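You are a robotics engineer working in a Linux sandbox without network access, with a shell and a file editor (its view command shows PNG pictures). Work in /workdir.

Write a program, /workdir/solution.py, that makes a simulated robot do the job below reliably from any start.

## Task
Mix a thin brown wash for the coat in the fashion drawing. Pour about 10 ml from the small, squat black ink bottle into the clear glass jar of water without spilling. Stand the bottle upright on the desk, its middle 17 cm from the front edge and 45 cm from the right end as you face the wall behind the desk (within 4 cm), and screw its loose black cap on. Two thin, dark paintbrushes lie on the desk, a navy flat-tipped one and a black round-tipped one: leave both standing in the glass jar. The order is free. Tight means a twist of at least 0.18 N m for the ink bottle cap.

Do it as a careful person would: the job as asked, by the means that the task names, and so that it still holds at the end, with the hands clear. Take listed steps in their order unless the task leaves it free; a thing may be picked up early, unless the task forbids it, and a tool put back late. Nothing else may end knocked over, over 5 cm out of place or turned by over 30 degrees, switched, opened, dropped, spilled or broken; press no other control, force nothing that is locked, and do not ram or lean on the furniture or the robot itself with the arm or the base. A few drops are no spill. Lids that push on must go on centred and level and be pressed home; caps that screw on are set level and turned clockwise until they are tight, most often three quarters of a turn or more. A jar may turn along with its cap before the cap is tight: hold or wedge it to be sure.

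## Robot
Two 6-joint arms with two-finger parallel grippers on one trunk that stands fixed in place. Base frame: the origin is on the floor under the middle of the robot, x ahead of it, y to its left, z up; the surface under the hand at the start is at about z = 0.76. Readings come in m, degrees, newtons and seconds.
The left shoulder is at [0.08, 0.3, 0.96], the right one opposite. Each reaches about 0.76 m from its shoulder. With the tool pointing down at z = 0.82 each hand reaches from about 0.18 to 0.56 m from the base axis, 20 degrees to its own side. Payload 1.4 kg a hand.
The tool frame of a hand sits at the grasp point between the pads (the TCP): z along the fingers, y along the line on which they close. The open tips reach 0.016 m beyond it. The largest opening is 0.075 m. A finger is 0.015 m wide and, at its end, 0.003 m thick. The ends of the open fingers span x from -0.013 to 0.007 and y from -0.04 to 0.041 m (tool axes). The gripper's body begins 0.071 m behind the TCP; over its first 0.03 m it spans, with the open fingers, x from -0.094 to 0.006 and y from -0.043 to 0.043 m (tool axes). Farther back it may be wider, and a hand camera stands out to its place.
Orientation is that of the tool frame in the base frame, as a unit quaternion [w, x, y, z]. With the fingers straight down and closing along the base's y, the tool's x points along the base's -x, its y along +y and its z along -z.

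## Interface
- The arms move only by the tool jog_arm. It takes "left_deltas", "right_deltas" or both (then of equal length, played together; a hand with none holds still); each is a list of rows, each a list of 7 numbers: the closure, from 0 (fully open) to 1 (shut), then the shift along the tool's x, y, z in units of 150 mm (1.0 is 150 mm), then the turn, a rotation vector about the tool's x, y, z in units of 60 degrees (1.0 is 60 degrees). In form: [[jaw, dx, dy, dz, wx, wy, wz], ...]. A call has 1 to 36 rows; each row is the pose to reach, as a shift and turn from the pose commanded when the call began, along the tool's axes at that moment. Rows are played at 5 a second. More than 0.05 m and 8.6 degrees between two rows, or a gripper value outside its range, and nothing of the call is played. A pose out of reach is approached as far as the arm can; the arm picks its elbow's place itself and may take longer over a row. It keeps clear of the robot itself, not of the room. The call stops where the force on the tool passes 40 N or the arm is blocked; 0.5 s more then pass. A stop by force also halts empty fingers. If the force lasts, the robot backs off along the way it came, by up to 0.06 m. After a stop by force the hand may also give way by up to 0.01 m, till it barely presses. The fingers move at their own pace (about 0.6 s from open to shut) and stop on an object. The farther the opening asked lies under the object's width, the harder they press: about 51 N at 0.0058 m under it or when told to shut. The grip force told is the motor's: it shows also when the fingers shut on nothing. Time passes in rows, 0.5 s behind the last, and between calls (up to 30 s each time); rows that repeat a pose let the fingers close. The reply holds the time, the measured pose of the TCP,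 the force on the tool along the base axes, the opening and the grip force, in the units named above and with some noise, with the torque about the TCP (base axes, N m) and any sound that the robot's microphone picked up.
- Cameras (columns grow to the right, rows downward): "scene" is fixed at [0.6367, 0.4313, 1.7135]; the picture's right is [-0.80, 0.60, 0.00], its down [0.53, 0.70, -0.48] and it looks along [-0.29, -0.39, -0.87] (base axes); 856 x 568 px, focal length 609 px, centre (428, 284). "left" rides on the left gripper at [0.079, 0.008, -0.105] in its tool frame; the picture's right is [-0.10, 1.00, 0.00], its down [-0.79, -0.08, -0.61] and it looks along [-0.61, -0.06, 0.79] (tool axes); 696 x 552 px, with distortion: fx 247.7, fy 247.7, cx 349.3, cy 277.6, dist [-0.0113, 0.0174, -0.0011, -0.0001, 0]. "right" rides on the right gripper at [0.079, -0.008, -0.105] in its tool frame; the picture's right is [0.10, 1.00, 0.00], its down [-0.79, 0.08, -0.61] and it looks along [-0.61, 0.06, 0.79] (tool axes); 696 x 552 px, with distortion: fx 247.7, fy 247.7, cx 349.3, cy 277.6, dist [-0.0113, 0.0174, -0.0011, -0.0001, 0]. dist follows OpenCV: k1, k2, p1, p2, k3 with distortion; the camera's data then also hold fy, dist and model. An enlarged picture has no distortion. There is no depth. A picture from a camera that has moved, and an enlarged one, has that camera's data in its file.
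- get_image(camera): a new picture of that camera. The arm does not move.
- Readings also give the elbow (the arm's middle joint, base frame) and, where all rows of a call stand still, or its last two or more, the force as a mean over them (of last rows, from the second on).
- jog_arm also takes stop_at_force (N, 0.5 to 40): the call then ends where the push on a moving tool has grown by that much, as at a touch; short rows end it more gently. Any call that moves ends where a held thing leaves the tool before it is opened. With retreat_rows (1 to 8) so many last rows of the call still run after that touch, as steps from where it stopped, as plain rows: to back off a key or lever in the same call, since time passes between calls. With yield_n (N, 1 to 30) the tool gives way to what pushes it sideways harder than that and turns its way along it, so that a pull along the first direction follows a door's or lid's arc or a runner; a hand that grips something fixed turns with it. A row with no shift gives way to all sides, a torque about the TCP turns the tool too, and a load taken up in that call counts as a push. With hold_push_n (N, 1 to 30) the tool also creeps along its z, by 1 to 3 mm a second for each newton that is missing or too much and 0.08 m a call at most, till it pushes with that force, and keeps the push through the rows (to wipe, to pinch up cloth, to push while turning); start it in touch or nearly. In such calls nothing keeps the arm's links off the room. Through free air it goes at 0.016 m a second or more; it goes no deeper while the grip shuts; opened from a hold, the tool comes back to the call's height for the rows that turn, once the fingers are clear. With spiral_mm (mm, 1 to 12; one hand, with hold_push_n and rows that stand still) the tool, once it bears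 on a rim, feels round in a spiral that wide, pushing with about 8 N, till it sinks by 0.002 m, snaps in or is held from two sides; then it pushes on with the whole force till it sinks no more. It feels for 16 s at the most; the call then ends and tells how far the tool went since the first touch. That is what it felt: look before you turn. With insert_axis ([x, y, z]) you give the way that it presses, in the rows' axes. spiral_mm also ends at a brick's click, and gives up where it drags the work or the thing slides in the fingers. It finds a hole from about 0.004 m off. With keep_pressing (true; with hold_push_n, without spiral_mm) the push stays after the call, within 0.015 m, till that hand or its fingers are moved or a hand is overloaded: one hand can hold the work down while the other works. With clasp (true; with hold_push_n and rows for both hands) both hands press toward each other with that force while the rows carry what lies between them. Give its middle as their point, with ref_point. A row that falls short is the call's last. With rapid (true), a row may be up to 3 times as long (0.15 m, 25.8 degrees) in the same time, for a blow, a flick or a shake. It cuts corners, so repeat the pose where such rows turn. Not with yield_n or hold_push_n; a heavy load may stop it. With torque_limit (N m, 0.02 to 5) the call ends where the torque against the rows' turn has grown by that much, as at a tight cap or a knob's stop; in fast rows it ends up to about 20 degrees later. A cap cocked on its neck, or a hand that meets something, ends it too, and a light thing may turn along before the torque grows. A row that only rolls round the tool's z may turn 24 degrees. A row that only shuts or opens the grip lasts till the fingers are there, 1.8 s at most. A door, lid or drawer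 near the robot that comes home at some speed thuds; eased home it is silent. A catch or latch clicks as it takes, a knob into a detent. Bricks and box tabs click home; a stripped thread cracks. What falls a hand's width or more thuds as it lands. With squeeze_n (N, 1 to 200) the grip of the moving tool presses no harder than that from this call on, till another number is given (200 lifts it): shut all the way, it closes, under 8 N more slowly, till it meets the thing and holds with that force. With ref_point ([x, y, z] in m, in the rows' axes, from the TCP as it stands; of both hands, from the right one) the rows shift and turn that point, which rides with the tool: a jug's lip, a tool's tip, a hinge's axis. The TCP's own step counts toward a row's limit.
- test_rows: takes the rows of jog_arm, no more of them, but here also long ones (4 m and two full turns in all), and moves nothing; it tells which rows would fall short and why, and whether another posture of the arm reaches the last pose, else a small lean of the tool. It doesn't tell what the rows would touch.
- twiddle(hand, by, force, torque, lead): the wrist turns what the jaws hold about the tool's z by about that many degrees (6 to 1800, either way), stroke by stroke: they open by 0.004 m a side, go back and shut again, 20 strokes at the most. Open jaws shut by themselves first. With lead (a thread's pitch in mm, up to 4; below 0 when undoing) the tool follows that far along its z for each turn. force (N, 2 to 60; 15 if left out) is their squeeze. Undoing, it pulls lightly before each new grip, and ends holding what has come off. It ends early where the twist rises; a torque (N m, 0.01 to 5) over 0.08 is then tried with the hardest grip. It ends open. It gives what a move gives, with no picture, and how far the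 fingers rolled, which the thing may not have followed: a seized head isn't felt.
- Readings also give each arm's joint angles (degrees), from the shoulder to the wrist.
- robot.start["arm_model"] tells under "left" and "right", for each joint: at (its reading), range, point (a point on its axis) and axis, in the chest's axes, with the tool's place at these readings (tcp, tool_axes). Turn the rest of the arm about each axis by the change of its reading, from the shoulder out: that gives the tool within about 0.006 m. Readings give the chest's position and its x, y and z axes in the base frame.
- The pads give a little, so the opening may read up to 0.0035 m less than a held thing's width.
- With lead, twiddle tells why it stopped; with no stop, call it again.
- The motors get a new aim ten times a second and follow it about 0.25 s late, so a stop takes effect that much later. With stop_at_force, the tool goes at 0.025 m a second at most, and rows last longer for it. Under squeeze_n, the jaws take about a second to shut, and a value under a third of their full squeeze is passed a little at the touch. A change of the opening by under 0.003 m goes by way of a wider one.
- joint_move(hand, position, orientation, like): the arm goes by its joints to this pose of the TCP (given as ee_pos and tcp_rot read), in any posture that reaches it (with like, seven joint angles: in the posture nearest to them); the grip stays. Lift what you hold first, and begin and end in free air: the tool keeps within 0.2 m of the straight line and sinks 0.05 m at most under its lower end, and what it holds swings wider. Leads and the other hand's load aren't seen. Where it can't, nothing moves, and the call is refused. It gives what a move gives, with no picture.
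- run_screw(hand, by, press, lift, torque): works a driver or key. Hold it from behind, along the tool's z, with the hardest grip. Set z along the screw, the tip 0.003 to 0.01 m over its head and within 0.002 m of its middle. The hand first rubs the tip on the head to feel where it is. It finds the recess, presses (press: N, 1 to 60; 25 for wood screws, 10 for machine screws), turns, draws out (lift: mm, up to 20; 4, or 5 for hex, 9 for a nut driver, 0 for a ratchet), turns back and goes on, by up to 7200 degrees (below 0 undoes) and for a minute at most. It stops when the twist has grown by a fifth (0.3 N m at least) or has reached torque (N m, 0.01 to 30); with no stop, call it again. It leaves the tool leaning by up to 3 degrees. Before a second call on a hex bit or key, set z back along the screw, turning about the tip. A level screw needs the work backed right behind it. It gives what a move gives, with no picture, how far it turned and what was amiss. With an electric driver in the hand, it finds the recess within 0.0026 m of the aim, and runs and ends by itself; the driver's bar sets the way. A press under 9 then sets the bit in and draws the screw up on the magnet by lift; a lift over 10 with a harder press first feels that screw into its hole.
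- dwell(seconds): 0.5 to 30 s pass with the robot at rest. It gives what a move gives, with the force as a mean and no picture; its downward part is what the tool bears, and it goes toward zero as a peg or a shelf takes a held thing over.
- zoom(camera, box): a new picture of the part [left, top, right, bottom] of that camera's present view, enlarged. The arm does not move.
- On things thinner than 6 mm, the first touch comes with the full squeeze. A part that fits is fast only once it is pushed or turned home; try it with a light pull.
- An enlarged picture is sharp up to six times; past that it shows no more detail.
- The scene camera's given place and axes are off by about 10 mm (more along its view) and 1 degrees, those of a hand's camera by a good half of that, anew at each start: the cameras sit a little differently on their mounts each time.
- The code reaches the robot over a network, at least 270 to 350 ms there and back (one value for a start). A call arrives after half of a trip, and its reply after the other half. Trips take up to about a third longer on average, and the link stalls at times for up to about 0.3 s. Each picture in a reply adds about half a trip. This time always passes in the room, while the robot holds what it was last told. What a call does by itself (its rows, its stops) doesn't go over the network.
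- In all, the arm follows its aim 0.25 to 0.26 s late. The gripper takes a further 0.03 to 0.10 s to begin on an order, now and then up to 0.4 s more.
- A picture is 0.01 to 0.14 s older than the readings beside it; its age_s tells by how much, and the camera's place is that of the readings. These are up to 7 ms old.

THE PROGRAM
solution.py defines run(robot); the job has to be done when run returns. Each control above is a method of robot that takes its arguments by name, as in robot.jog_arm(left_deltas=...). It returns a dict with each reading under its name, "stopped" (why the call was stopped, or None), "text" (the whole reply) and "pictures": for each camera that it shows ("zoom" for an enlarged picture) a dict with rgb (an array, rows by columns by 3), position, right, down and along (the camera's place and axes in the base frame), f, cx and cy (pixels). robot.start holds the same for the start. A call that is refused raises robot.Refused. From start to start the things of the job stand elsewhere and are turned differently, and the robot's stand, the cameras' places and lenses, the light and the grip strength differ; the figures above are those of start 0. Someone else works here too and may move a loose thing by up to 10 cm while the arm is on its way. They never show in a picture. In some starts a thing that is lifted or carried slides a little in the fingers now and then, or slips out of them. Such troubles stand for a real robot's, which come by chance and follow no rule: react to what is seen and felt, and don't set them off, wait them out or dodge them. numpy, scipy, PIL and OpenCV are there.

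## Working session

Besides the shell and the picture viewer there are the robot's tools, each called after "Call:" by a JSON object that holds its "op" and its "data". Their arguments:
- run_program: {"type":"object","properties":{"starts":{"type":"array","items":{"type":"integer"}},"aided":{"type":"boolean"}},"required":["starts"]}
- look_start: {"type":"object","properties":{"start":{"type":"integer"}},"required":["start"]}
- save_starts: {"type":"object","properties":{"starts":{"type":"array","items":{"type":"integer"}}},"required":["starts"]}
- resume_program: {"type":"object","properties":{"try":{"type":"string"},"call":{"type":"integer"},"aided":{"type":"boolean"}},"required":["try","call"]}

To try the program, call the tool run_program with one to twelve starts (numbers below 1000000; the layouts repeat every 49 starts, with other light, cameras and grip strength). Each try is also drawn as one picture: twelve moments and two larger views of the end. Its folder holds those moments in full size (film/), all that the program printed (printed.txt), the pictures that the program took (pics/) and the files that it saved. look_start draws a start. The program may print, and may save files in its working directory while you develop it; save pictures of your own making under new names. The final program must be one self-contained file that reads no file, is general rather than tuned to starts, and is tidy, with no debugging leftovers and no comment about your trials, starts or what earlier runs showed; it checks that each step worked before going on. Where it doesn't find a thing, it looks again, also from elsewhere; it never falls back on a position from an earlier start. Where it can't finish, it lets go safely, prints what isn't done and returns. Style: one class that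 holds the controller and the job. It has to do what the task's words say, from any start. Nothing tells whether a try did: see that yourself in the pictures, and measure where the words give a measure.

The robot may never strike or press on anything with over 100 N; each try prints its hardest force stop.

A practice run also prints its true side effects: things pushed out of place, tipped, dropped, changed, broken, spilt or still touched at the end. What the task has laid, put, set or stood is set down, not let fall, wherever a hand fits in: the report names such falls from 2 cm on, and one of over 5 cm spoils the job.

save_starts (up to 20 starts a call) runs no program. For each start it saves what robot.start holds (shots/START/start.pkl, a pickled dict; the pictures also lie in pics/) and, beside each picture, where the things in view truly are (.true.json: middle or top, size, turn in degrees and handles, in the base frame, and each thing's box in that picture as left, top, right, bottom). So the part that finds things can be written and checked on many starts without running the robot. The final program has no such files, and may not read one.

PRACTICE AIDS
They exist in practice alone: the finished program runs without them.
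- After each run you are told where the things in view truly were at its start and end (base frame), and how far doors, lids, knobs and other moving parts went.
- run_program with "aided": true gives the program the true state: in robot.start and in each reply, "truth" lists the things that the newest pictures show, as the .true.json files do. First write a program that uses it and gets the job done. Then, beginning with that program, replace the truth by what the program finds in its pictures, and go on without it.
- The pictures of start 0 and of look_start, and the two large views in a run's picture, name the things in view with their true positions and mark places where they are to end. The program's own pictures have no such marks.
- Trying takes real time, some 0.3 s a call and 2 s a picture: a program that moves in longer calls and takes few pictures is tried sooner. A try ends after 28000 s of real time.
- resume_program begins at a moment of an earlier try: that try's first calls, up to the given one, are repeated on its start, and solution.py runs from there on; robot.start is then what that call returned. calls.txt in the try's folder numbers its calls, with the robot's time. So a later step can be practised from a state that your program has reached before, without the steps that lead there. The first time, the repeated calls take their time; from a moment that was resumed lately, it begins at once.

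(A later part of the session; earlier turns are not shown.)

```bash
cd /workdir && cat src/50_control.py
```

```text
class InkWash:
    """The controller and the job."""

    def __init__(self, robot):
        self.robot = robot
        self.now = robot.start
        self.errors = {hand: ERROR_MEAN.copy() for hand in SIDE}
        self.aim = {hand: self.joints(hand) for hand in SIDE}
        self.press = {hand: 0.0 for hand in SIDE}
        self.command = dict(self.aim)                        # the aim and the lead for the press together
        self.adrift = {hand: True for hand in SIDE}          # whether the command is only guessed
        self.slack = {hand: 0.0 for hand in SIDE}
        self.jaw = {hand: OPEN for hand in SIDE}
        self.held = {hand: None for hand in SIDE}            # a thing's name and its pose in the tool frame
        self.random = np.random.default_rng(0)
        self.lenses = robot.start['pictures']
        self.scene = make_view(self.lenses['scene']).T
        self.plan = make_plan((0.1, -0.66), (0.88, 0.66), 0.001)
        self.reference = None
        self.fixes = []                                      # hand pictures that were located on the desk
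        self.tips = {}
        self.desk = None
        self.posts = {}                                      # upright obstacles: centre, radius, top
        self.floor = HIGH_FLOOR
        self.where = {}                                      # the poses of the things on the desk
        self.level = None                                    # the height of the water's surface
        self.gaps = None                                     # the distance to clutter, on the grid
        self.done = set()
        self.turned = 0                                      # how far the cap has been screwed on
        self.troubled = False

    # ------------------------------------------------------------ where the arms are

    def call(self, name, **arguments):
        reply = getattr(self.robot, name)(**arguments)
        if 'left_ee_pos' in reply:
            self.now = reply
        return reply

    def joints(self, hand):
        """The joint readings, sharpened with the finer reading of the TCP."""
        j, s = self.now[hand + '_joint angles'], SIDE[hand]
        q = np.array([-s * j[0], j[1], j[3], j[4], -s * (j[5] - 90), -s * j[6]])
        p = forward(hand, q + np.r_[np.zeros((1, 6)), 0.01 * np.eye(6)])[:, :3, 3]
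        J = (p[1:] - p[0]).T / 0.01
        return q + J.T @ np.linalg.solve(J @ J.T + 0.003 ** 2 * np.eye(3), self.now[hand + '_ee_pos'] - p[0])

    def opening(self, hand):
        return self.now[hand + '_opening']

    @staticmethod
    def foot(hand, errors):
        return pose(p=errors[15:] / 1000) @ pivot(turned(errors[12:15]), shoulder(hand))

    def true_chain(self, hand, q, errors=None, slack=None):
        errors = self.errors[hand] if errors is None else errors
        slack = self.slack[hand] if slack is None else slack
        q = q + errors[:6] + sag(hand, q) + np.multiply.outer(slack, np.eye(6)[0])
        foot = self.foot(hand, errors)
        return [foot @ frame for frame in chain(hand, q)]

    def tcp(self, hand):
        return self.true_chain(hand, self.joints(hand))[-1]

    def mount(self, hand, errors=None):
        errors = self.errors[hand] if errors is None else errors
        return camera_mount(hand) @ pose(turned(errors[6:9]), errors[9:12] / 1000)

    def camera(self, hand):
        return self.tcp(hand) @ self.mount(hand)

    def solve(self, hand, T):
        """The joint readings at which the TCP truly is at T."""
        q = inverse(hand, inv(self.foot(hand, self.errors[hand])) @ T)
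        return q - self.errors[hand][:6] - sag(hand, q) - self.slack[hand] * np.eye(6)[0]

    # ------------------------------------------------------------ free room

    def load(self, hand, loaded=True):
        """What a hand carries, as balls in the tool frame."""
        if not (loaded and self.held[hand]):
            return np.zeros((0, 4))
        balls = COVERS[self.held[hand].name]
        return np.c_[apply(self.held[hand].T, balls[:, :1] * EZ), balls[:, 1]]

    def balls(self, hand, q, opening=None, loaded=True):
        """Centres and radii of balls that cover an arm, its hand and its load."""
        frames = self.true_chain(hand, q)
        own = np.r_[self.load(hand, loaded), hand_balls(hand, self.opening(hand) if opening is None else opening)]
        arm = np.stack([apply(frames[link], centre) for link, centre, _ in ARM_BALLS], -2)
        return (np.concatenate([apply(frames[-1], own[:, :3]), arm], -2),
                np.r_[own[:, 3], [radius for _, _, radius in ARM_BALLS]])

    def room(self, hand, q, opening=None, ignore=(), loaded=True, other=None):
        """The least distance from an arm to anything, for each set of joint angles. The 'other' arm and posts
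        may be ignored by name, the 'desk' as far as fingers and load are concerned, and 'fingers' among themselves."""
        q = np.atleast_2d(q)
        result = np.full(len(q), -1.0)
        others, other_radii = self.balls(OTHER[hand], self.joints(OTHER[hand]) if other is None else other, None, loaded)
        for chunk in np.array_split(np.nonzero(joint_room(q) > 0)[0], 1 + len(q) // 400):
            if not len(chunk):
                continue
            p, radius = self.balls(hand, q[chunk], opening, loaded)
            d = np.minimum(box_distance(p, (-0.11, -0.41, 0.82), (0.125, 0.41, 0.9)) - 0.01,
                           post_distance(p, (0, 0), 0.04, 2.0))
            d = np.minimum(d, post_distance(p, (0, 0), 0.1, 0.9))
            elbow = chain(hand, q[chunk])[2][:, None, :3, 3] - shoulder(hand)
            own = p[:, :-len(ARM_BALLS)] - shoulder(hand)
            share = np.clip((own * elbow).sum(-1) / (elbow * elbow).sum(-1), -0.3, 1)[..., None]
            d[:, :-len(ARM_BALLS)] = np.minimum(d[:, :-len(ARM_BALLS)], np.linalg.norm(own - share * elbow, axis=-1) - 0.065)
            high = ('desk' in ignore) * (len(self.load(hand, loaded)) + len(finger_points(0)))
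            d[:, high:] = np.minimum(d[:, high:], p[:, high:, 2] - self.floor)
            if self.desk is not None:
                local = apply(inv(self.desk), p)
                for box in KEEP_OUT:
                    d = np.minimum(d, box_distance(local, *box))
            for name, post in self.posts.items():
                if name not in ignore:
                    d = np.minimum(d, post_distance(p, *post))
            d = (d - radius).min(-1)
            if 'other' not in ignore:
                sizes = radius[:, None] + other_radii
                sizes[sizes == 0] -= 'fingers' in ignore
                for k in np.nonzero(box_distance(p, others.min(0), others.max(0)).min(-1) < 0.13)[0]:
                    d[k] = min(d[k], (cdist(p[k], others) - sizes).min() - 0.005)
            result[chunk] = d
        return result

    @staticmethod
    def joint_line(a, b):
        return np.linspace(a, b, 2 + int(np.abs(b - a).max() / 1.5))

    def line(self, hand, A, B):
        steps = max(np.linalg.norm(B[:3, 3] - A[:3, 3]) / 0.005, np.linalg.norm(turn_of(B[:3, :3] @ A[:3, :3].T)) / 2)
        return self.solve(hand, between(A, B, 1 + int(steps)))

    def level_line(self, hand, a, b):
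        """A straight line between two sets of joint angles, turning about the vertical the way the joints would."""
        poses = self.true_chain(hand, self.joint_line(a, b))[-1]
        swing = wrap(np.diff(heading_of(poses[:, :3, 1]))).sum()
        middle = pose(rot(EZ, swing / 2) @ poses[0, :3, :3], poses[[0, -1], :3, 3].mean(0))
        return np.r_[self.line(hand, poses[0], middle), self.line(hand, middle, poses[-1])]

    def leeway(self, hand, path):
        """The least room along a path, apart from its ends, near which it may come as close as they are."""
        if joint_room(path).min() <= 0 or np.abs(np.diff(path, axis=0)).max() > 12:
            return -1.0
        room = self.room(hand, path)
        run = np.r_[0, np.cumsum(np.linalg.norm(np.diff(forward(hand, path)[:, :3, 3], axis=0), axis=1))]
        need = np.minimum(room[0] + 0.15 * run, room[-1] + 0.15 * (run[-1] - run)) - 0.002
        return room[room < need].min(initial=1.0)

    def route(self, hand, goal, level=False):
        """A free path to the goal's joint angles: low with a load, else above the jar's height if it can be.
        A level one turns the load only about the vertical."""
        begin = self.joints(hand)
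        A, B = self.true_chain(hand, begin)[-1], self.true_chain(hand, goal)[-1]

        def join(stops):
            return np.concatenate([self.level_line(hand, a, b) if level else self.joint_line(a, b)
                                   for a, b in zip(stops, stops[1:])])

        def raised(T, q, height, inward):
            to_foot = unit((shoulder(hand) - T[:3, 3]) * (1, 1, 0))
            for more in (0, 0.03, 0.06):
                up = self.solve(hand, shifted(T, max(height - T[2, 3], 0) * EZ + (inward + more) * to_foot))
                if joint_room(up) > 1:
                    return up
            return q

        def options():
            low = self.held[hand] or np.linalg.norm(B[:2, 3] - A[:2, 3]) < 0.08
            for height in DESK + np.array([0, 7, 10, 13, 17, 21, 25] if low else [17, 21, 25, 13, 9, 0]) / 100:
                for inward in (0, 0.04):
                    yield [raised(A, begin, height, inward), raised(B, goal, height, inward)]
            for _ in range(400):
                height, inward = DESK + self.random.uniform(0.03, 0.24, 2), self.random.uniform(0, 0.08, 2)
                first, last = raised(A, begin, height[0], inward[0]), raised(B, goal, height[1], inward[1])
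                if level:
                    halfway = self.true_chain(hand, (first + last) / 2)[-1]
                    R = rot(EZ, heading_of(halfway[:3, 1]) - heading_of(A[:3, 1])) @ A[:3, :3]
                    middle = self.solve(hand, pose(R, halfway[:3, 3] + self.random.normal(0, (0.08, 0.08, 0.03))))
                else:
                    middle = (first + last) / 2 + self.random.normal(0, (15, 15, 15, 25, 20, 30))
                if joint_room(middle) > 0:
                    yield [first, middle, last]

        margin, most, best = 0.012 if self.held[hand] else 0.025, 0.004, None
        for k, stops in enumerate(options()):
            path = join([begin, *stops, goal])
            leeway = self.leeway(hand, path)
            if leeway > most:
                most, best = leeway, path
            if best is not None and most >= margin * min(1, 30 / (k + 16)):
                break
        return best

    # ------------------------------------------------------------ moving

    def send(self, hand, aims, jaws=None, press=None, **options):
        """Plays joint angles as rows. The soft joints are led on by what a load, or pressing down, bends them."""
        aims = np.array(aims)
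        jaws = np.full(len(aims), self.jaw[hand]) if jaws is None else jaws
        forces = np.linspace(self.press[hand], self.press[hand] if press is None else press, len(aims) + 1)[1:]
        weight = WEIGHTS.get(self.held[hand].name, 0) if self.held[hand] else 0
        commands = aims + (forces[:, None] - weight) * bending(hand, aims)
        steps = inv(forward(hand, self.command[hand])) @ forward(hand, commands)
        rows = np.c_[1 - np.clip(jaws, 0, OPEN) / OPEN, steps[:, :3, 3] / 0.15, turn_of(steps[:, :3, :3]) / 60]
        before = self.joints(hand)
        reply = self.call('jog_arm', **{hand + '_deltas': rows.tolist()}, **options)
        self.jaw[hand], self.press[hand], self.aim[hand], self.command[hand] = jaws[-1], forces[-1], aims[-1], commands[-1]
        for step in np.diff(np.r_[before[0], aims[2:-4, 0], self.joints(hand)[0]]):
            self.slack[hand] = float(np.clip(self.slack[hand] - step, -SLACK, SLACK))
        self.adrift[hand] = bool(reply['stopped']) or np.abs(self.lead(hand)).max() > 4 + forces[-1] / 3
        if self.adrift[hand]:
            self.aim[hand] = self.joints(hand)
        return reply

    def lead(self, hand):
        """How far the joints' aim is ahead of them."""
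        return self.aim[hand] - self.joints(hand)

    def anchor(self, hand):
        """Makes the commanded pose known again, by commanding the present one outright."""
        q = self.joints(hand)
        T = forward(hand, q)
        x, y, z, w = Rotation.from_matrix(T[:3, :3]).as_quat()
        try:
            self.call('joint_move', hand=hand, position=T[:3, 3].tolist(), orientation=[w, x, y, z])
        except self.robot.Refused:
            pass
        self.aim[hand], self.command[hand], self.press[hand], self.adrift[hand] = q, q, 0.0, False

    def follow(self, hand, path, speed=1.0, **options):
        """Runs along a path of joint angles, easing in and out and leading each joint by its friction."""
        if self.adrift[hand]:
            self.anchor(hand)
        T = forward(hand, path)
        run = np.maximum(np.linalg.norm(np.diff(T[:, :3, 3], axis=0), axis=1) / 0.032,
                         np.linalg.norm(turn_of(T[1:, :3, :3] @ inv(T[:-1])[:, :3, :3]), axis=1) / 6.5)
        run = np.r_[0, np.cumsum(np.maximum(run, np.abs(np.diff(path, axis=0)).max(1) / 8) + 1e-6)] / speed
        count = int(np.ceil(run[-1])) + 2
        pace = np.minimum(np.minimum(np.arange(1, count + 1), np.arange(count, 0, -1)) / 2.0, 1)
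        marks = np.cumsum(pace) / pace.sum() * run[-1]
        stops = np.stack([np.interp(marks, run, path[:, j]) for j in range(6)], -1)
        lead, last, aims = self.lead(hand), path[0].copy(), []
        for q in stops:
            moved = np.abs(q - last) > 0.08
            way = np.sign(q - last)
            kept = np.clip(lead * way, 0.5 * FRICTION, 1.3 * FRICTION)
            lead = np.where(moved, way * np.where(lead * way > 0, kept, 0.75 * FRICTION), lead)
            last = np.where(moved, q, last)
            aims.append(np.clip(q + lead, LIMITS[:, 0] - 3, LIMITS[:, 1]))
        for part in np.array_split(np.array(aims), 1 + (len(aims) - 1) // 36):
            reply = self.send(hand, part, **options)
            if self.adrift[hand]:
                return reply['stopped'] or 'it fell short'
        return None

    def settle(self, hand, T, tolerance=0.0008, point=np.zeros(3)):
        """Creeps against the joints' friction till a point of the tool is where the pose T has it."""
        for _ in range(7):
            q = self.joints(hand)
            true = self.true_chain(hand, q + np.r_[np.zeros((1, 6)), 0.01 * np.eye(6)])[-1]
            miss = apply(T, point) - apply(true[0], point)
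            twist = turn_of(T[:3, :3] @ true[0, :3, :3].T)
            if np.linalg.norm(miss) < tolerance and np.linalg.norm(twist) < 1000 * tolerance:
                break
            J = np.c_[(apply(true[1:], point) - apply(true[0], point)) * 1000,
                      turn_of(true[1:, :3, :3] @ true[0, :3, :3].T) * 0.7].T / 0.01
            lead = self.lead(hand)
            cost = np.full(6, 0.3)
            for _ in range(3):
                step = np.linalg.solve(J.T @ J + np.diag(cost), J.T @ np.r_[miss * 1000, twist * 0.7])
                cost = np.where(step * lead < 0, np.maximum(cost, 2.5), cost)
            way = np.sign(step)
            lead = np.where(np.abs(step) > 0.04, way * np.maximum(lead * way + 0.03, 0.7 * FRICTION) + step, lead)
            lead = np.clip(lead, -1.5 - 2 * FRICTION, 1.5 + 2 * FRICTION)
            if self.send(hand, [np.clip(q + lead, LIMITS[:, 0] - 3, LIMITS[:, 1])])['stopped']:
                break
        return np.linalg.norm(apply(T, point) - apply(self.tcp(hand), point))

    def travel(self, hand, goal, level=False, speed=1.0):
        """Goes through free room to joint angles or to a pose."""
        goal = self.solve(hand, goal) if np.ndim(goal) == 2 else goal
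        path = self.route(hand, goal, level) if joint_room(goal) > 0 else None
        if path is None:
            raise RuntimeError(f'the {hand} hand finds no free way')
        stopped = self.follow(hand, path, speed)
        if stopped:
            raise RuntimeError(f'the {hand} hand was stopped: {stopped}')

    def slide(self, hand, T, speed=0.4, tolerance=None, point=np.zeros(3), **options):
        """Goes straight to a pose nearby; tells why it was stopped, if it was."""
        path = self.line(hand, self.tcp(hand), T)
        if np.isnan(path).any():
            goal = self.solve(hand, T)
            if np.isnan(goal).any():
                raise RuntimeError(f'the {hand} hand cannot reach that far')
            path = self.joint_line(self.joints(hand), goal)
        stopped = self.follow(hand, np.clip(path, LIMITS[:, 0] - 3, LIMITS[:, 1]), speed, **options)
        if tolerance and not stopped:
            self.settle(hand, T, tolerance, point)
        return stopped

    def grip(self, hand, opening, force=200, rows=3):
        """Opens or shuts the fingers where they are; gives the opening reached."""
        self.send(hand, [self.aim[hand]] * rows, np.full(rows, opening), squeeze_n=force)
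        return self.opening(hand)
```

```bash
cd /workdir && cat src/60_survey.py
```

```text
    # ------------------------------------------------------------ looking

    def mask_arms(self, view, hands=SIDE):
        """Marks the pixels that the arms may cover."""
        covered = np.zeros(view.clear.shape, np.uint8)
        for hand in hands:
            centres, radii = self.balls(hand, self.joints(hand))
            depths = (centres - view.T[:3, 3]) @ view.T[:3, 2]
            for uv, radius, depth in zip(project(view, centres), radii, depths):
                if depth > 0.02 and uv[0] > -9000:
                    size = int(view.f * (radius + 0.012) / depth * 1.15)
                    cv2.circle(covered, (int(uv[0]), int(uv[1])), size, 1, -1)
        view.clear &= covered == 0

    def mask_own_hand(self, view, hand):
        """Marks the pixels that the camera's own gripper covers."""
        local = SimpleNamespace(**{**vars(view), 'T': self.mount(hand)})
        fingers = finger_points(self.opening(hand))
        body = np.stack(grid((-0.1, -0.04, 0.008), (-0.07, 0, 0.07), (-0.06, -0.09, -0.105)), -1)
        covered = np.zeros(view.clear.shape, np.uint8)
        for part in (fingers[fingers[:, 1] < 0], fingers[fingers[:, 1] > 0], body):
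            uv = project(local, part) if len(part) else np.zeros((0, 2))
            if np.any(uv[:, 0] > -9000):
                cv2.fillConvexPoly(covered, cv2.convexHull(uv[uv[:, 0] > -9000].astype(np.int32)), 1)
        size = 2 * int(view.f / 90) + 1
        view.clear &= cv2.dilate(covered, np.ones((size, size), np.uint8)) == 0

    def zoom(self, camera, T, points, least):
        """An enlarged picture around points, at least so many pixels of the whole view wide."""
        whole = make_view(self.lenses[camera], T)
        uv = project(whole, np.atleast_2d(points))
        uv = uv[uv[:, 0] > -9000]
        size = np.array(whole.rgb.shape[1::-1])
        if not len(uv):
            return None
        low, high = np.clip(uv.min(0), 0, size), np.clip(uv.max(0), 0, size)
        if np.any(uv.max(0) < 8) or np.any(uv.min(0) > size - 8):
            return None
        half = size / 2 * min(max(((high - low) / size).max(), least / size[0]), 1)
        middle = np.clip((low + high) / 2, half, size - half)
        box = [int(v) for v in np.r_[middle - half, middle + half]]
        view = make_view(self.call('zoom', camera=camera, box=box)['pictures']['zoom'], T)
        view.hand = camera if camera in SIDE else None
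        self.mask_arms(view, [hand for hand in SIDE if hand != camera])
        if view.hand:
            self.mask_own_hand(view, camera)
        return view

    def look(self, hand, fix=True, rough=False):
        """A picture of a hand's camera. Where it shows enough of the desk, it adds to the arm's calibration."""
        picture = self.call('get_image', camera=hand)['pictures'][hand]
        view = make_view(picture, self.camera(hand))
        view.hand, view.q, view.slack = hand, self.joints(hand), self.slack[hand]
        self.mask_arms(view, [OTHER[hand]])
        self.mask_own_hand(view, hand)
        view.match = locate(view, self.plan, self.reference, rough) if fix else None
        if view.match is not None:
            self.fixes.append(view)
            if not rough:
                self.fit_arms()
        return view

    def scene_tiles(self):
        """The desk within reach, as enlarged pictures of the scene camera."""
        tiles = []
        for x, y in zip(*grid((0.3, 0.66), (-0.42, 0.0, 0.42))):
            corners = on_desk(np.stack(grid((x - 0.19, x + 0.19), (y - 0.22, y + 0.22)), -1))
            tiles.append(self.zoom('scene', self.scene, corners, 140))
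        return [tile for tile in tiles if tile is not None]

    def draw_reference(self, tiles):
        total, count = 0, 0
        for tile in tiles:
            tile.T = self.scene
            pattern, mask = grain(tile, self.plan)
            total, count = total + pattern, count + mask
        self.reference = (total / np.maximum(count, 1)).astype(np.float32)

    # ------------------------------------------------------------ calibration

    def arm_misfit(self, hand, errors, views, carry=lambda T: T):
        """How far an arm with these errors is from explaining its pictures, in standard deviations."""
        misfit = [(errors - ERROR_MEAN) / ERROR_SPREAD]
        mount = self.mount(hand, errors)
        if views:
            q, slack = np.array([v.q for v in views]), np.array([v.slack for v in views])
            model = self.true_chain(hand, q, errors, slack)[-1] @ mount
            seen = carry(np.array([v.T for v in views]))
            off = np.c_[turn_of(seen[:, :3, :3] @ inv(model)[:, :3, :3]), (seen - model)[:, :3, 3] * 1000]
            misfit.append((off / np.hypot([v.match.spread for v in views], (0.08,) * 3 + (0.35,) * 3)).ravel())
        if hand in self.tips:
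            tips = apply(inv(mount), FINGER_TIPS)
            misfit.append((tips / tips[:, 2:] - self.tips[hand])[:, :2].ravel() / 0.003)
        return np.concatenate(misfit)

    def fit_arms(self):
        for hand in SIDE:
            views = [view for view in self.fixes if view.hand == hand]
            self.errors[hand] = least_squares(lambda errors: self.arm_misfit(hand, errors, views), self.errors[hand],
                                              loss='soft_l1', f_scale=2, x_scale=ERROR_SPREAD, max_nfev=8).x

    def calibrate(self):
        """Finds the scene camera's true pose and the errors of both arms from the located pictures."""
        seen = [(view.match.points - self.scene[:3, 3]) @ self.scene[:3, :3] for view in self.fixes]

        def refit(tilt):
            scene = nudged(self.scene, np.r_[tilt, 0, 0, 0, 0])
            return scene, [fit_camera(v.T, v.match.directions, hit(scene, s)) for v, s in zip(self.fixes, seen)]

        tilt = least_squares(lambda t: np.concatenate([fit[1] for fit in refit(t - 1)[1]] + [(t - 1) * 0.3]),
                             np.ones(2), loss='soft_l1', f_scale=0.4, diff_step=0.02, max_nfev=8).x - 1
        self.scene, fits = refit(tilt)
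        for view, fit in zip(self.fixes, fits):
            view.T = fit[0]
        centre = on_desk(self.scene[:3, 3])

        def carried(x, T):
            R = rot(EZ, x[2])
            return pose(R @ T[..., :3, :3],
                        centre + (1 + x[3] / 1000) * (T[..., :3, 3] - centre) @ R.T + np.r_[x[:2], 0] / 1000)

        def misfit(x):
            return np.concatenate([x[:4] / (12, 12, 1.2, 20)] + [
                self.arm_misfit(hand, errors, [v for v in self.fixes if v.hand == hand], lambda T: carried(x, T))
                for hand, errors in zip(SIDE, np.split(x[4:], 2))])

        x = least_squares(misfit, np.r_[np.zeros(4), ERROR_MEAN, ERROR_MEAN], max_nfev=15).x
        x = least_squares(misfit, x, loss='soft_l1', f_scale=2, max_nfev=15).x
        self.errors = dict(zip(SIDE, np.split(x[4:], 2)))
        self.scene = carried(x, self.scene)
        for view in self.fixes:
            view.T = carried(x, view.T)

    def park(self, hand):
        """Draws an arm back to its own side, out of the cameras' way."""
        parked = np.array([SIDE[hand] * 58, -5, 112, 38, 0, 0.0])
        if np.abs(self.joints(hand) - parked).max() > 3:
            self.jaw[hand] = self.jaw[hand] if self.held[hand] else OPEN
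            self.travel(hand, parked)

    def survey_postures(self, hand, count):
        """Varied postures from which a hand's camera sees much of the desk's grain."""
        n = 2500
        place = np.c_[self.random.uniform((0.22, -0.6), (0.68, 0.6), (n, 2)), self.random.uniform(0.92, 1.0, n)]
        heading = heading_of(place - shoulder(hand)) + self.random.uniform(-90, 90, n)
        R = leaning(heading, self.random.uniform(0, 60, n)) @ rot(EZ, self.random.uniform(-180, 180, n))
        q = self.solve(hand, pose(R, place))
        q = q[(joint_room(q) > 6) & (q[:, 2] > 48) & (q[:, 2] < 140) & (q[:, 1] > -30)]
        q = q[self.room(hand, q) > 0.03]
        known = ndimage.uniform_filter((self.reference != 0).astype(np.float32), 31)
        through = np.c_[np.stack(grid(np.linspace(-1.1, 1.1, 9), np.linspace(-1.0, -0.15, 5)), -1), np.ones(45)]
        share = []
        for T in self.true_chain(hand, q)[-1] @ self.mount(hand):
            points = hit(T, through)
            near = ((through @ T[:3, :3].T)[:, 2] < 0) & (np.linalg.norm(points - T[:3, 3], axis=1) < 0.5)
            share.append(np.mean(near * sample(known, cells(self.plan, points))))
        share = np.array(share)
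        if not len(q):
            return []
        q = q[share >= min(0.45, np.sort(share)[::-1][:40][-1])]
        scale = np.array([18, 18, 25, 25, 18, 55])
        chosen = [np.argmin(np.linalg.norm((q - np.median(q, 0)) / scale, axis=1))]
        while len(chosen) < min(count, len(q)):
            chosen.append(np.argmax(cdist(q / scale, q[chosen] / scale).min(1)))
        left, order = list(q[chosen]), [self.joints(hand)]
        while left:
            order.append(left.pop(int(np.argmin([np.abs(p - order[-1]).max() for p in left]))))
        return order[1:]

    def tour(self, hand, count, rough=False):
        """Pictures of a hand's camera from all over the desk."""
        views = []
        for q in self.survey_postures(hand, count):
            path = self.route(hand, q)
            if path is not None and not self.follow(hand, path):
                self.call('dwell', seconds=0.5)
                views.append(self.look(hand, rough=rough))
        return views

    def survey(self):
        """Finds the desk, calibrates the cameras and the arms, and gives the pictures taken."""
        first = make_view(self.lenses['scene'])
        self.desk = find_desk([first])[0]
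        for hand in SIDE:
            self.anchor(hand)
            self.slide(hand, shifted(self.tcp(hand), 0.035 * EZ), speed=0.6)
            self.park(hand)
        whole = make_view(self.call('get_image', camera='scene')['pictures']['scene'], self.scene)
        self.desk = find_desk([first, whole])[0]
        tiles = self.scene_tiles()
        self.draw_reference(tiles)
        views = []
        for hand in SIDE:
            for count in (7, 6):
                views += self.tour(hand, count, rough=True)
                if sum(view.hand == hand for view in self.fixes) >= 5:
                    break
            else:
                raise RuntimeError(f'the {hand} camera does not recognise the desk')
            self.tips[hand] = finger_tips([view for view in self.fixes if view.hand == hand], hand)
            self.park(hand)
        self.calibrate()
        self.draw_reference(tiles)
        whole.T = self.scene
        views = tiles + [view for view in views if view.match is not None]
        self.desk, complete = find_desk([whole] + views)
        for hand in ('right', 'left'):
            if not complete:
                self.desk, complete = find_desk([whole] + views + self.tour(hand, 8))
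                self.park(hand)
        return views
```

```bash
cd /workdir && cat src/70_handle.py
```

```text
    # ------------------------------------------------------------ keeping track of the things

    def note(self, name, T):
        """Records where a thing stands or lies; None takes it off the desk."""
        self.where.pop(name, None)
        self.posts.pop(name, None)
        if T is not None:
            self.where[name] = T
            if name in POSTS:
                self.posts[name] = (T[:3, 3], *POSTS[name])

    def place(self, name):
        """Where a thing is; the desk is searched again if that is not known."""
        if name not in self.where:
            self.look_around()
        if name not in self.where:
            raise RuntimeError(f'the {name} is not to be seen')
        return self.where[name][:3, 3]

    def shape(self, name):
        if name in BRUSHES:
            return rod(*BRUSHES[name][1:3])
        return CAP if name == 'cap' else CAPPED if 'cap on' in self.done else BOTTLE

    def spot_jar(self, views, near=None):
        guesses = [] if near is None else [on_desk(near, self.level - DESK)]
        water = find_jar(views, search_plan(self.desk, 0.002, near), self.level, guesses)
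        if water is not None:
            self.level = water[2]
            self.note('jar', pose(p=on_desk(water)))
        return water is not None

    def take_stock(self, views):
        """Finds the things that the job still needs, and maps the clutter around them."""
        self.where.clear()
        self.spot_jar(views)
        hiding = [(self.place('jar'), JAR_RADIUS + 0.003, self.level + 0.003)] if 'jar' in self.where else []
        bottle = find_bottle(views, search_plan(self.desk, 0.002), self.shape('bottle'), hiding)
        if bottle is not None:
            self.note('bottle', pose(p=bottle))
            hiding.append(self.posts['bottle'])
        if 'cap on' not in self.done:
            self.note('cap', find_cap(views, search_plan(self.desk, 0.001), hiding))
        lying_about = [name for name in BRUSHES if f'{name} in the jar' not in self.done]
        for name, T in find_brushes(views, search_plan(self.desk, 0.001, depth=0.44), lying_about, hiding).items():
            self.note(name, T)
        bare, known = from_above(views, self.plan, 0.004, ('desk',), hiding)
        x, y, _ = np.moveaxis(apply(inv(self.desk), self.plan.points), -1, 0)
        clutter = ndimage.binary_opening((bare < 0.5) & known)
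        for centre, radius, _ in self.posts.values():
            clutter &= np.linalg.norm(self.plan.points - centre, axis=-1) > 1.2 * radius
        self.gaps = ndimage.distance_transform_edt(~clutter & (x > 0) & (y > 0)).astype(np.float32) * self.plan.step
        self.floor = LOW_FLOOR

    def look_around(self):
        """Searches the desk with all three cameras."""
        for hand in SIDE:
            self.park(hand)
        self.floor = HIGH_FLOOR
        views = self.scene_tiles()
        for hand in SIDE:
            views += self.tour(hand, 5)
            self.park(hand)
        self.take_stock(views)

    def observe(self, hand, point):
        """A picture of a point from above, taken by a free hand; as a list, empty if the hand cannot get there."""
        n = 3000
        R = leaning(self.random.uniform(-180, 180, n), self.random.uniform(-20, 50, n))
        sight = unit(np.c_[self.random.normal(0, 0.45, (n, 2)), -np.ones(n)])
        cameras = point - sight * self.random.uniform(0.2, 0.3, (n, 1))
        poses = pose(R, cameras - R @ self.mount(hand)[:3, 3])
        seen = apply(inv(poses @ self.mount(hand)), point)
        centred = (np.abs(seen[:, 0]) < 0.7 * seen[:, 2]) & (np.abs(seen[:, 1] / seen[:, 2] + 0.45) < 0.25)
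        centres, radii = self.balls(OTHER[hand], self.joints(OTHER[hand]), loaded=False)
        free = (np.linalg.norm(np.cross(centres - point, sight[centred, None]), axis=-1) - radii).min(1)
        score = self.ease(hand, poses[centred, None], least=0.03) + 2 * np.minimum(free / 0.06, 1)
        if not len(score) or score.max() < -9:
            return []
        self.travel(hand, poses[centred][np.argmax(score)])
        self.call('dwell', seconds=0.5)
        return [self.look(hand)]

    def confirm_jar(self, helper):
        """Looks whether the jar still stands where it did; tells how far it has been moved."""
        before = self.place('jar')
        rim = on_desk(before + WATER_RADIUS * rot(EZ, HEADINGS)[..., 0], self.level - DESK)
        view = self.zoom('scene', self.scene, around(rim.mean(0), 0.15), 140)
        views = [view] if view is not None and shown(view, rim).mean() > 0.7 else []
        if not (views and self.spot_jar(views, before)) or np.linalg.norm(self.place('jar') - before) > 0.004:
            views += self.observe(helper, rim.mean(0))
            self.park(helper)
            if not (views and self.spot_jar(views, before)):
                raise RuntimeError('the jar is not where it was')
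        return np.linalg.norm(self.place('jar') - before)

    def close_up(self, hand, name, T, spread, reach=0.006):
        """A thing's pose as a hand's camera shows it enlarged; None if it is not about there."""
        balls = COVERS[name]
        corners = np.concatenate([around(apply(T, along * EZ), radius + 0.015) for along, radius in balls])
        view = self.zoom(hand, self.camera(hand), corners, 116)
        if view is None:
            return None
        T, support = fit_shape([view], T, self.shape(name), spread, reach, least=0.25)
        return T if support > 0.35 else None

    def recheck(self, hand, name):
        """Measures a thing on the desk anew from close by."""
        before = self.where[name]
        T = self.close_up(hand, name, before, (3, 0, 0, 0, 4, 1) if name in BRUSHES else (0, 0, 0, 5, 5, 1.5))
        if T is None or np.linalg.norm((T - before)[:3, 3]) > 0.012:
            raise RuntimeError(f'the {name} is not where it was')
        self.note(name, T)

    # ------------------------------------------------------------ choosing poses

    def ease(self, hand, poses, opening=None, ignore=(), least=0.002, **options):
        """How comfortably an arm takes every pose of each row, up to 2; far below zero where it cannot."""
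        q = self.solve(hand, poses)
        joints = joint_room(q).min(1)
        room, good = np.full(len(q), -1.0), joints > 2
        if good.any():
            each = self.room(hand, q[good].reshape(-1, 6), opening, ignore, **options)
            room[good] = each.reshape(good.sum(), -1).min(1)
        return np.where(room > least, np.minimum(joints / 15, 1) + np.minimum(room / (least + 0.023), 1), -99)

    def gap(self, points, ignore=()):
        """The free room on the desk around points."""
        gap = sample(self.gaps, cells(self.plan, points))
        for name, (centre, radius, _) in self.posts.items():
            if name not in ignore:
                gap = np.minimum(gap, np.linalg.norm((points - centre)[..., :2], axis=-1) - radius)
        return gap

    def grasps(self, name, leans):
        """Tool poses for taking a thing off the desk, from all sides."""
        place, T = self.place(name), self.where[name]
        if name in BRUSHES:
            back, lean, along = grid((0, 180), leans, np.linspace(0.08, BRUSHES[name][2] - 0.014, 5))
            return pinches(on_desk(apply(T, along[:, None] * EZ), 0.0003), leaning(heading_of(T[:3, 2]) + back, lean))
        R = leaning(*grid(np.arange(-180, 180, 5), leans))
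        return pinches(on_desk(place, 0.003), R) if name == 'cap' else pose(R, on_desk(place, 0.018) - R @ PAD)

    def best_grasp(self, hand, name, poses):
        """The score of the best grasp, and that grasp; fingers that would come down on clutter count against it."""
        opening = WIDTHS[name] + CLEARANCE
        points = apply(poses, finger_points(opening))
        low = points[..., 2] < DESK + 0.011
        crowded = (low * np.clip(1 - self.gap(points, [name]) / 0.003, 0, 1)).sum(1) / np.maximum(low.sum(1), 1)
        score = self.ease(hand, np.stack([poses, hover(poses)], 1), opening, ('desk', 'other', name))
        score -= 4 * crowded * (name not in BRUSHES)
        return score.max(), poses[np.argmax(score)]

    def best_stand(self, hand, held, spots, bonus):
        """The score of the best way to put a thing down, and the tool's pose for it. The bonus rates each spot
        with the thing turned by each of the headings; other free spots are second best, the nearer the better."""
        others = self.free_spots(held.name)
        bonus = np.concatenate([np.broadcast_to(b.reshape(len(b), -1), (len(b), len(HEADINGS))).ravel()
                                for b in (bonus - bonus.max(), -5 - 8 * cdist(others, spots).min(1))])
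        poses = placings(np.r_[spots, others]) @ held.rest @ inv(held.T)
        gap = self.gap(apply(poses @ held.T, COVERS[held.name][:, :1] * EZ), [held.name]) - COVERS[held.name][:, 1]
        rough = np.where(gap.min(1) > 0.002, np.minimum(joint_room(self.solve(hand, poses)) / 15, 1) + bonus, -99)
        rough[joint_room(self.solve(hand, hover(poses))) < 2] = -99
        best = np.argsort(-rough)[:400]
        score = self.ease(hand, np.stack([poses[best], hover(poses[best])], 1), WIDTHS[held.name] + 0.02,
                          ('desk', 'other', held.name), loaded=False)
        score += np.where(rough[best] > -50, bonus[best] + np.minimum(gap[best].min(1) / 0.02, 1), -99)
        return score.max(), poses[best[np.argmax(score)]]

    def free_spots(self, name):
        """Spots on the desk with room for a thing, on a grid through the bottle's goal."""
        local = GOAL + np.stack(grid(np.arange(-5, 12), np.arange(-20, 40), [0]), -1) * 0.02
        spots = apply(self.desk, local)
        reach = cdist(spots[:, :2], [shoulder(hand)[:2] for hand in SIDE]).min(1)
        return spots[(self.gap(spots, [name]) > 0.035) & (reach < 0.6)]

    def sweeps(self, hand, spots):
        """For a hand that turns a cap over each spot: the heading to begin at, and how far it can turn from there."""
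        headings = heading_of(spots - shoulder(hand))[:, None] + np.arange(105, -106, -15)
        poses = pose(leaning(headings, 0 * headings), spots[:, None] + 0.058 * EZ).reshape(-1, 4, 4)
        free = self.ease(hand, np.stack([poses, shifted(poses, 0.09 * EZ)], 1), 0.045, ('bottle', 'cap', 'other'),
                         0.012, loaded=False).reshape(headings.shape) > 0
        runs = free.astype(int)
        for k in range(runs.shape[1] - 2, -1, -1):
            runs[:, k] *= 1 + runs[:, k + 1]
        return headings[np.arange(len(spots)), runs.argmax(1)], 15.0 * (runs.max(1) - 1)

    def working_spots(self, hand, name):
        """Spots where a hand can work on a thing from above, and how good they are."""
        spots = self.free_spots(name)
        reach = np.linalg.norm((spots - shoulder(hand))[:, :2], axis=1)
        spots, reach = spots[reach < 0.5], reach[reach < 0.5]
        bonus = self.sweeps(hand, spots)[1] / 70 - 5 * np.abs(reach - 0.37) if len(spots) else reach
        for other in {'bottle', 'cap'} & set(self.where) - {name}:
            bonus += 10 * np.minimum(np.linalg.norm(spots - self.place(other), axis=1) - 0.16, 0)
        return spots[bonus > 1], bonus[bonus > 1]

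    # ------------------------------------------------------------ taking and leaving

    @staticmethod
    def grasped(name, T, tool, rest=None):
        """The record of a thing in the hand: its pose in the tool frame, and how it would rest at the origin."""
        held = between_pads(inv(tool) @ T)
        if rest is None:
            x = unit(np.cross(tool[:3, 1], T[:3, 2]))
            rest = pose(np.c_[x, np.cross(T[:3, 2], x), T[:3, 2]], T[2, 3] * EZ)
        return SimpleNamespace(name=name, T=held, reached=WIDTHS[name], rest=rest)

    def shut(self, hand, name, width):
        """Shuts the fingers on a thing of a known width."""
        reached = self.grip(hand, 0, SQUEEZES[name], 7)
        if not max(width - 0.005, 0.0008) < reached < width + 0.003:
            self.grip(hand, min(width + 0.012, OPEN))
            raise RuntimeError(f'the {hand} hand has missed the {name}')

    def hold(self, hand, name, T, rest=None):
        """Takes hold of a thing at T; rest is its pose on the desk, if it is not lying there now."""
        self.shut(hand, name, WIDTHS[name])
        self.held[hand] = self.grasped(name, T, self.tcp(hand), rest)
        self.held[hand].reached = self.opening(hand)

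    def holding(self, hand):
        """Whether a hand still has what it took."""
        if self.held[hand] and self.opening(hand) < max(0.4 * self.held[hand].reached, self.held[hand].reached - 0.008):
            self.held[hand] = None
        return self.held[hand] is not None

    def check_hold(self, hand):
        name = self.held[hand].name
        if not self.holding(hand):
            raise RuntimeError(f'the {name} has slipped out of the {hand} hand')

    def measure_held(self, hand):
        """Sees how a thing sits between the fingers: it can slide along them and swivel about their line. The
        bottle's outline tells that only roughly, so small changes of it are passed over."""
        self.check_hold(hand)
        held = self.held[hand]
        T = self.close_up(hand, held.name, self.tcp(hand) @ held.T, (0.3, 3, 0, 4, 0.5, 4), 0.008)
        if T is None:
            return False
        slid = inv(self.tcp(hand) @ held.T) @ T
        if held.name != 'bottle' or tilt_of(slid) > 3 or np.linalg.norm(slid[:3, 3]) > 0.0025:
            held.T = held.T @ slid
        return True

    def approach(self, hand, name, grasp, opening):
        """Brings a hand near a thing on the desk and looks again; gives the grasp as the thing then lies."""
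        relative = inv(self.where[name]) @ grasp
        self.jaw[hand] = opening
        self.travel(hand, hover(grasp))
        self.settle(hand, hover(grasp), 0.002)
        self.look(hand)
        self.recheck(hand, name)
        return self.where[name] @ relative

    def close_in(self, hand, name, grasp, opening):
        """Brings the open fingers to either side of a thing on the desk."""
        relative = inv(self.where[name]) @ grasp
        self.shift(hand, shifted(self.approach(hand, name, grasp, opening), 0.004 * EZ), tolerance=0.0012)
        if name not in BRUSHES:
            self.recheck(hand, name)
        self.shift(hand, self.where[name] @ relative, 0.15, tolerance=0.0008, point=TIP * EZ)

    def pick(self, hand, name, grasp):
        self.park(OTHER[hand])
        self.confirm_jar(OTHER[hand])
        self.close_in(hand, name, grasp, WIDTHS[name] + CLEARANCE)
        self.hold(hand, name, self.where[name])
        self.note(name, None)
        self.shift(hand, lifted(self.tcp(hand)), 0.3)
        self.check_hold(hand)

    def put(self, hand, spots, bonus):
        """Sets what a hand holds down on the best of the spots, or near them, and draws the hand back."""
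        held = self.held[hand]
        self.measure_held(hand)
        score, T = self.best_stand(hand, held, spots, bonus)
        if score < -50:
            raise RuntimeError(f'the {hand} hand finds no place for the {held.name}')
        self.travel(hand, lifted(T), level=held.name == 'bottle', speed=0.7)
        before = held.T
        self.measure_held(hand)
        T = T @ before @ inv(held.T)
        self.shift(hand, shifted(T, 0.005 * EZ), 0.3, tolerance=0.0015)
        self.shift(hand, shifted(T, -0.001 * EZ), 0.1)
        self.bear_down(hand, 4)
        self.bear_down(hand, 0.5)
        self.check_hold(hand)
        rest = self.tcp(hand) @ held.T
        self.let_go(hand)
        self.note(held.name, shifted(pose(rot(EZ, heading_of(rest[:3, 1]) - heading_of(held.rest[:3, 1]))) @ held.rest,
                                     rest[:3, 3] * (1, 1, 0)))
        self.shift(hand, hover(self.tcp(hand)))
        self.recheck(hand, held.name)

    def carry(self, name, spots, bonus):
        """Brings a thing to the best of the spots that a hand can take it to, or nearer to them."""
        if not len(spots):
            raise RuntimeError(f'there is no free place for the {name}')
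        plans = [(-99, None, None)]
        for hand, lean in product(SIDE, (0, 15, 30, 42, 49, 54)):
            score, grasp = self.best_grasp(hand, name, self.grasps(name, [lean]))
            if score > -9:
                score += self.best_stand(hand, self.grasped(name, self.where[name], grasp), spots, bonus)[0]
                plans.append((score - lean / 100, hand, grasp))
        score, hand, grasp = max(plans, key=lambda plan: plan[0])
        if score < -50:
            raise RuntimeError(f'the {name} cannot be brought to its place')
        self.pick(hand, name, grasp)
        self.put(hand, spots, bonus)

    def bear_down(self, hand, force):
        """Changes the force with which a hand presses down; it eases off where it has got to."""
        aim = self.aim[hand] if force > self.press[hand] else self.joints(hand)
        self.send(hand, [aim] * (3 + int(abs(force - self.press[hand]) / 4)), press=force)

    def let_go(self, hand):
        self.grip(hand, WIDTHS[self.held[hand].name] + 0.02, rows=4)
        self.held[hand] = None
        if self.press[hand]:
            self.bear_down(hand, 0)

    def shift(self, hand, T, speed=0.4, **options):
        stopped = self.slide(hand, T, speed, **options)
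        if stopped:
            raise RuntimeError(f'the {hand} hand was stopped: {stopped}')
```

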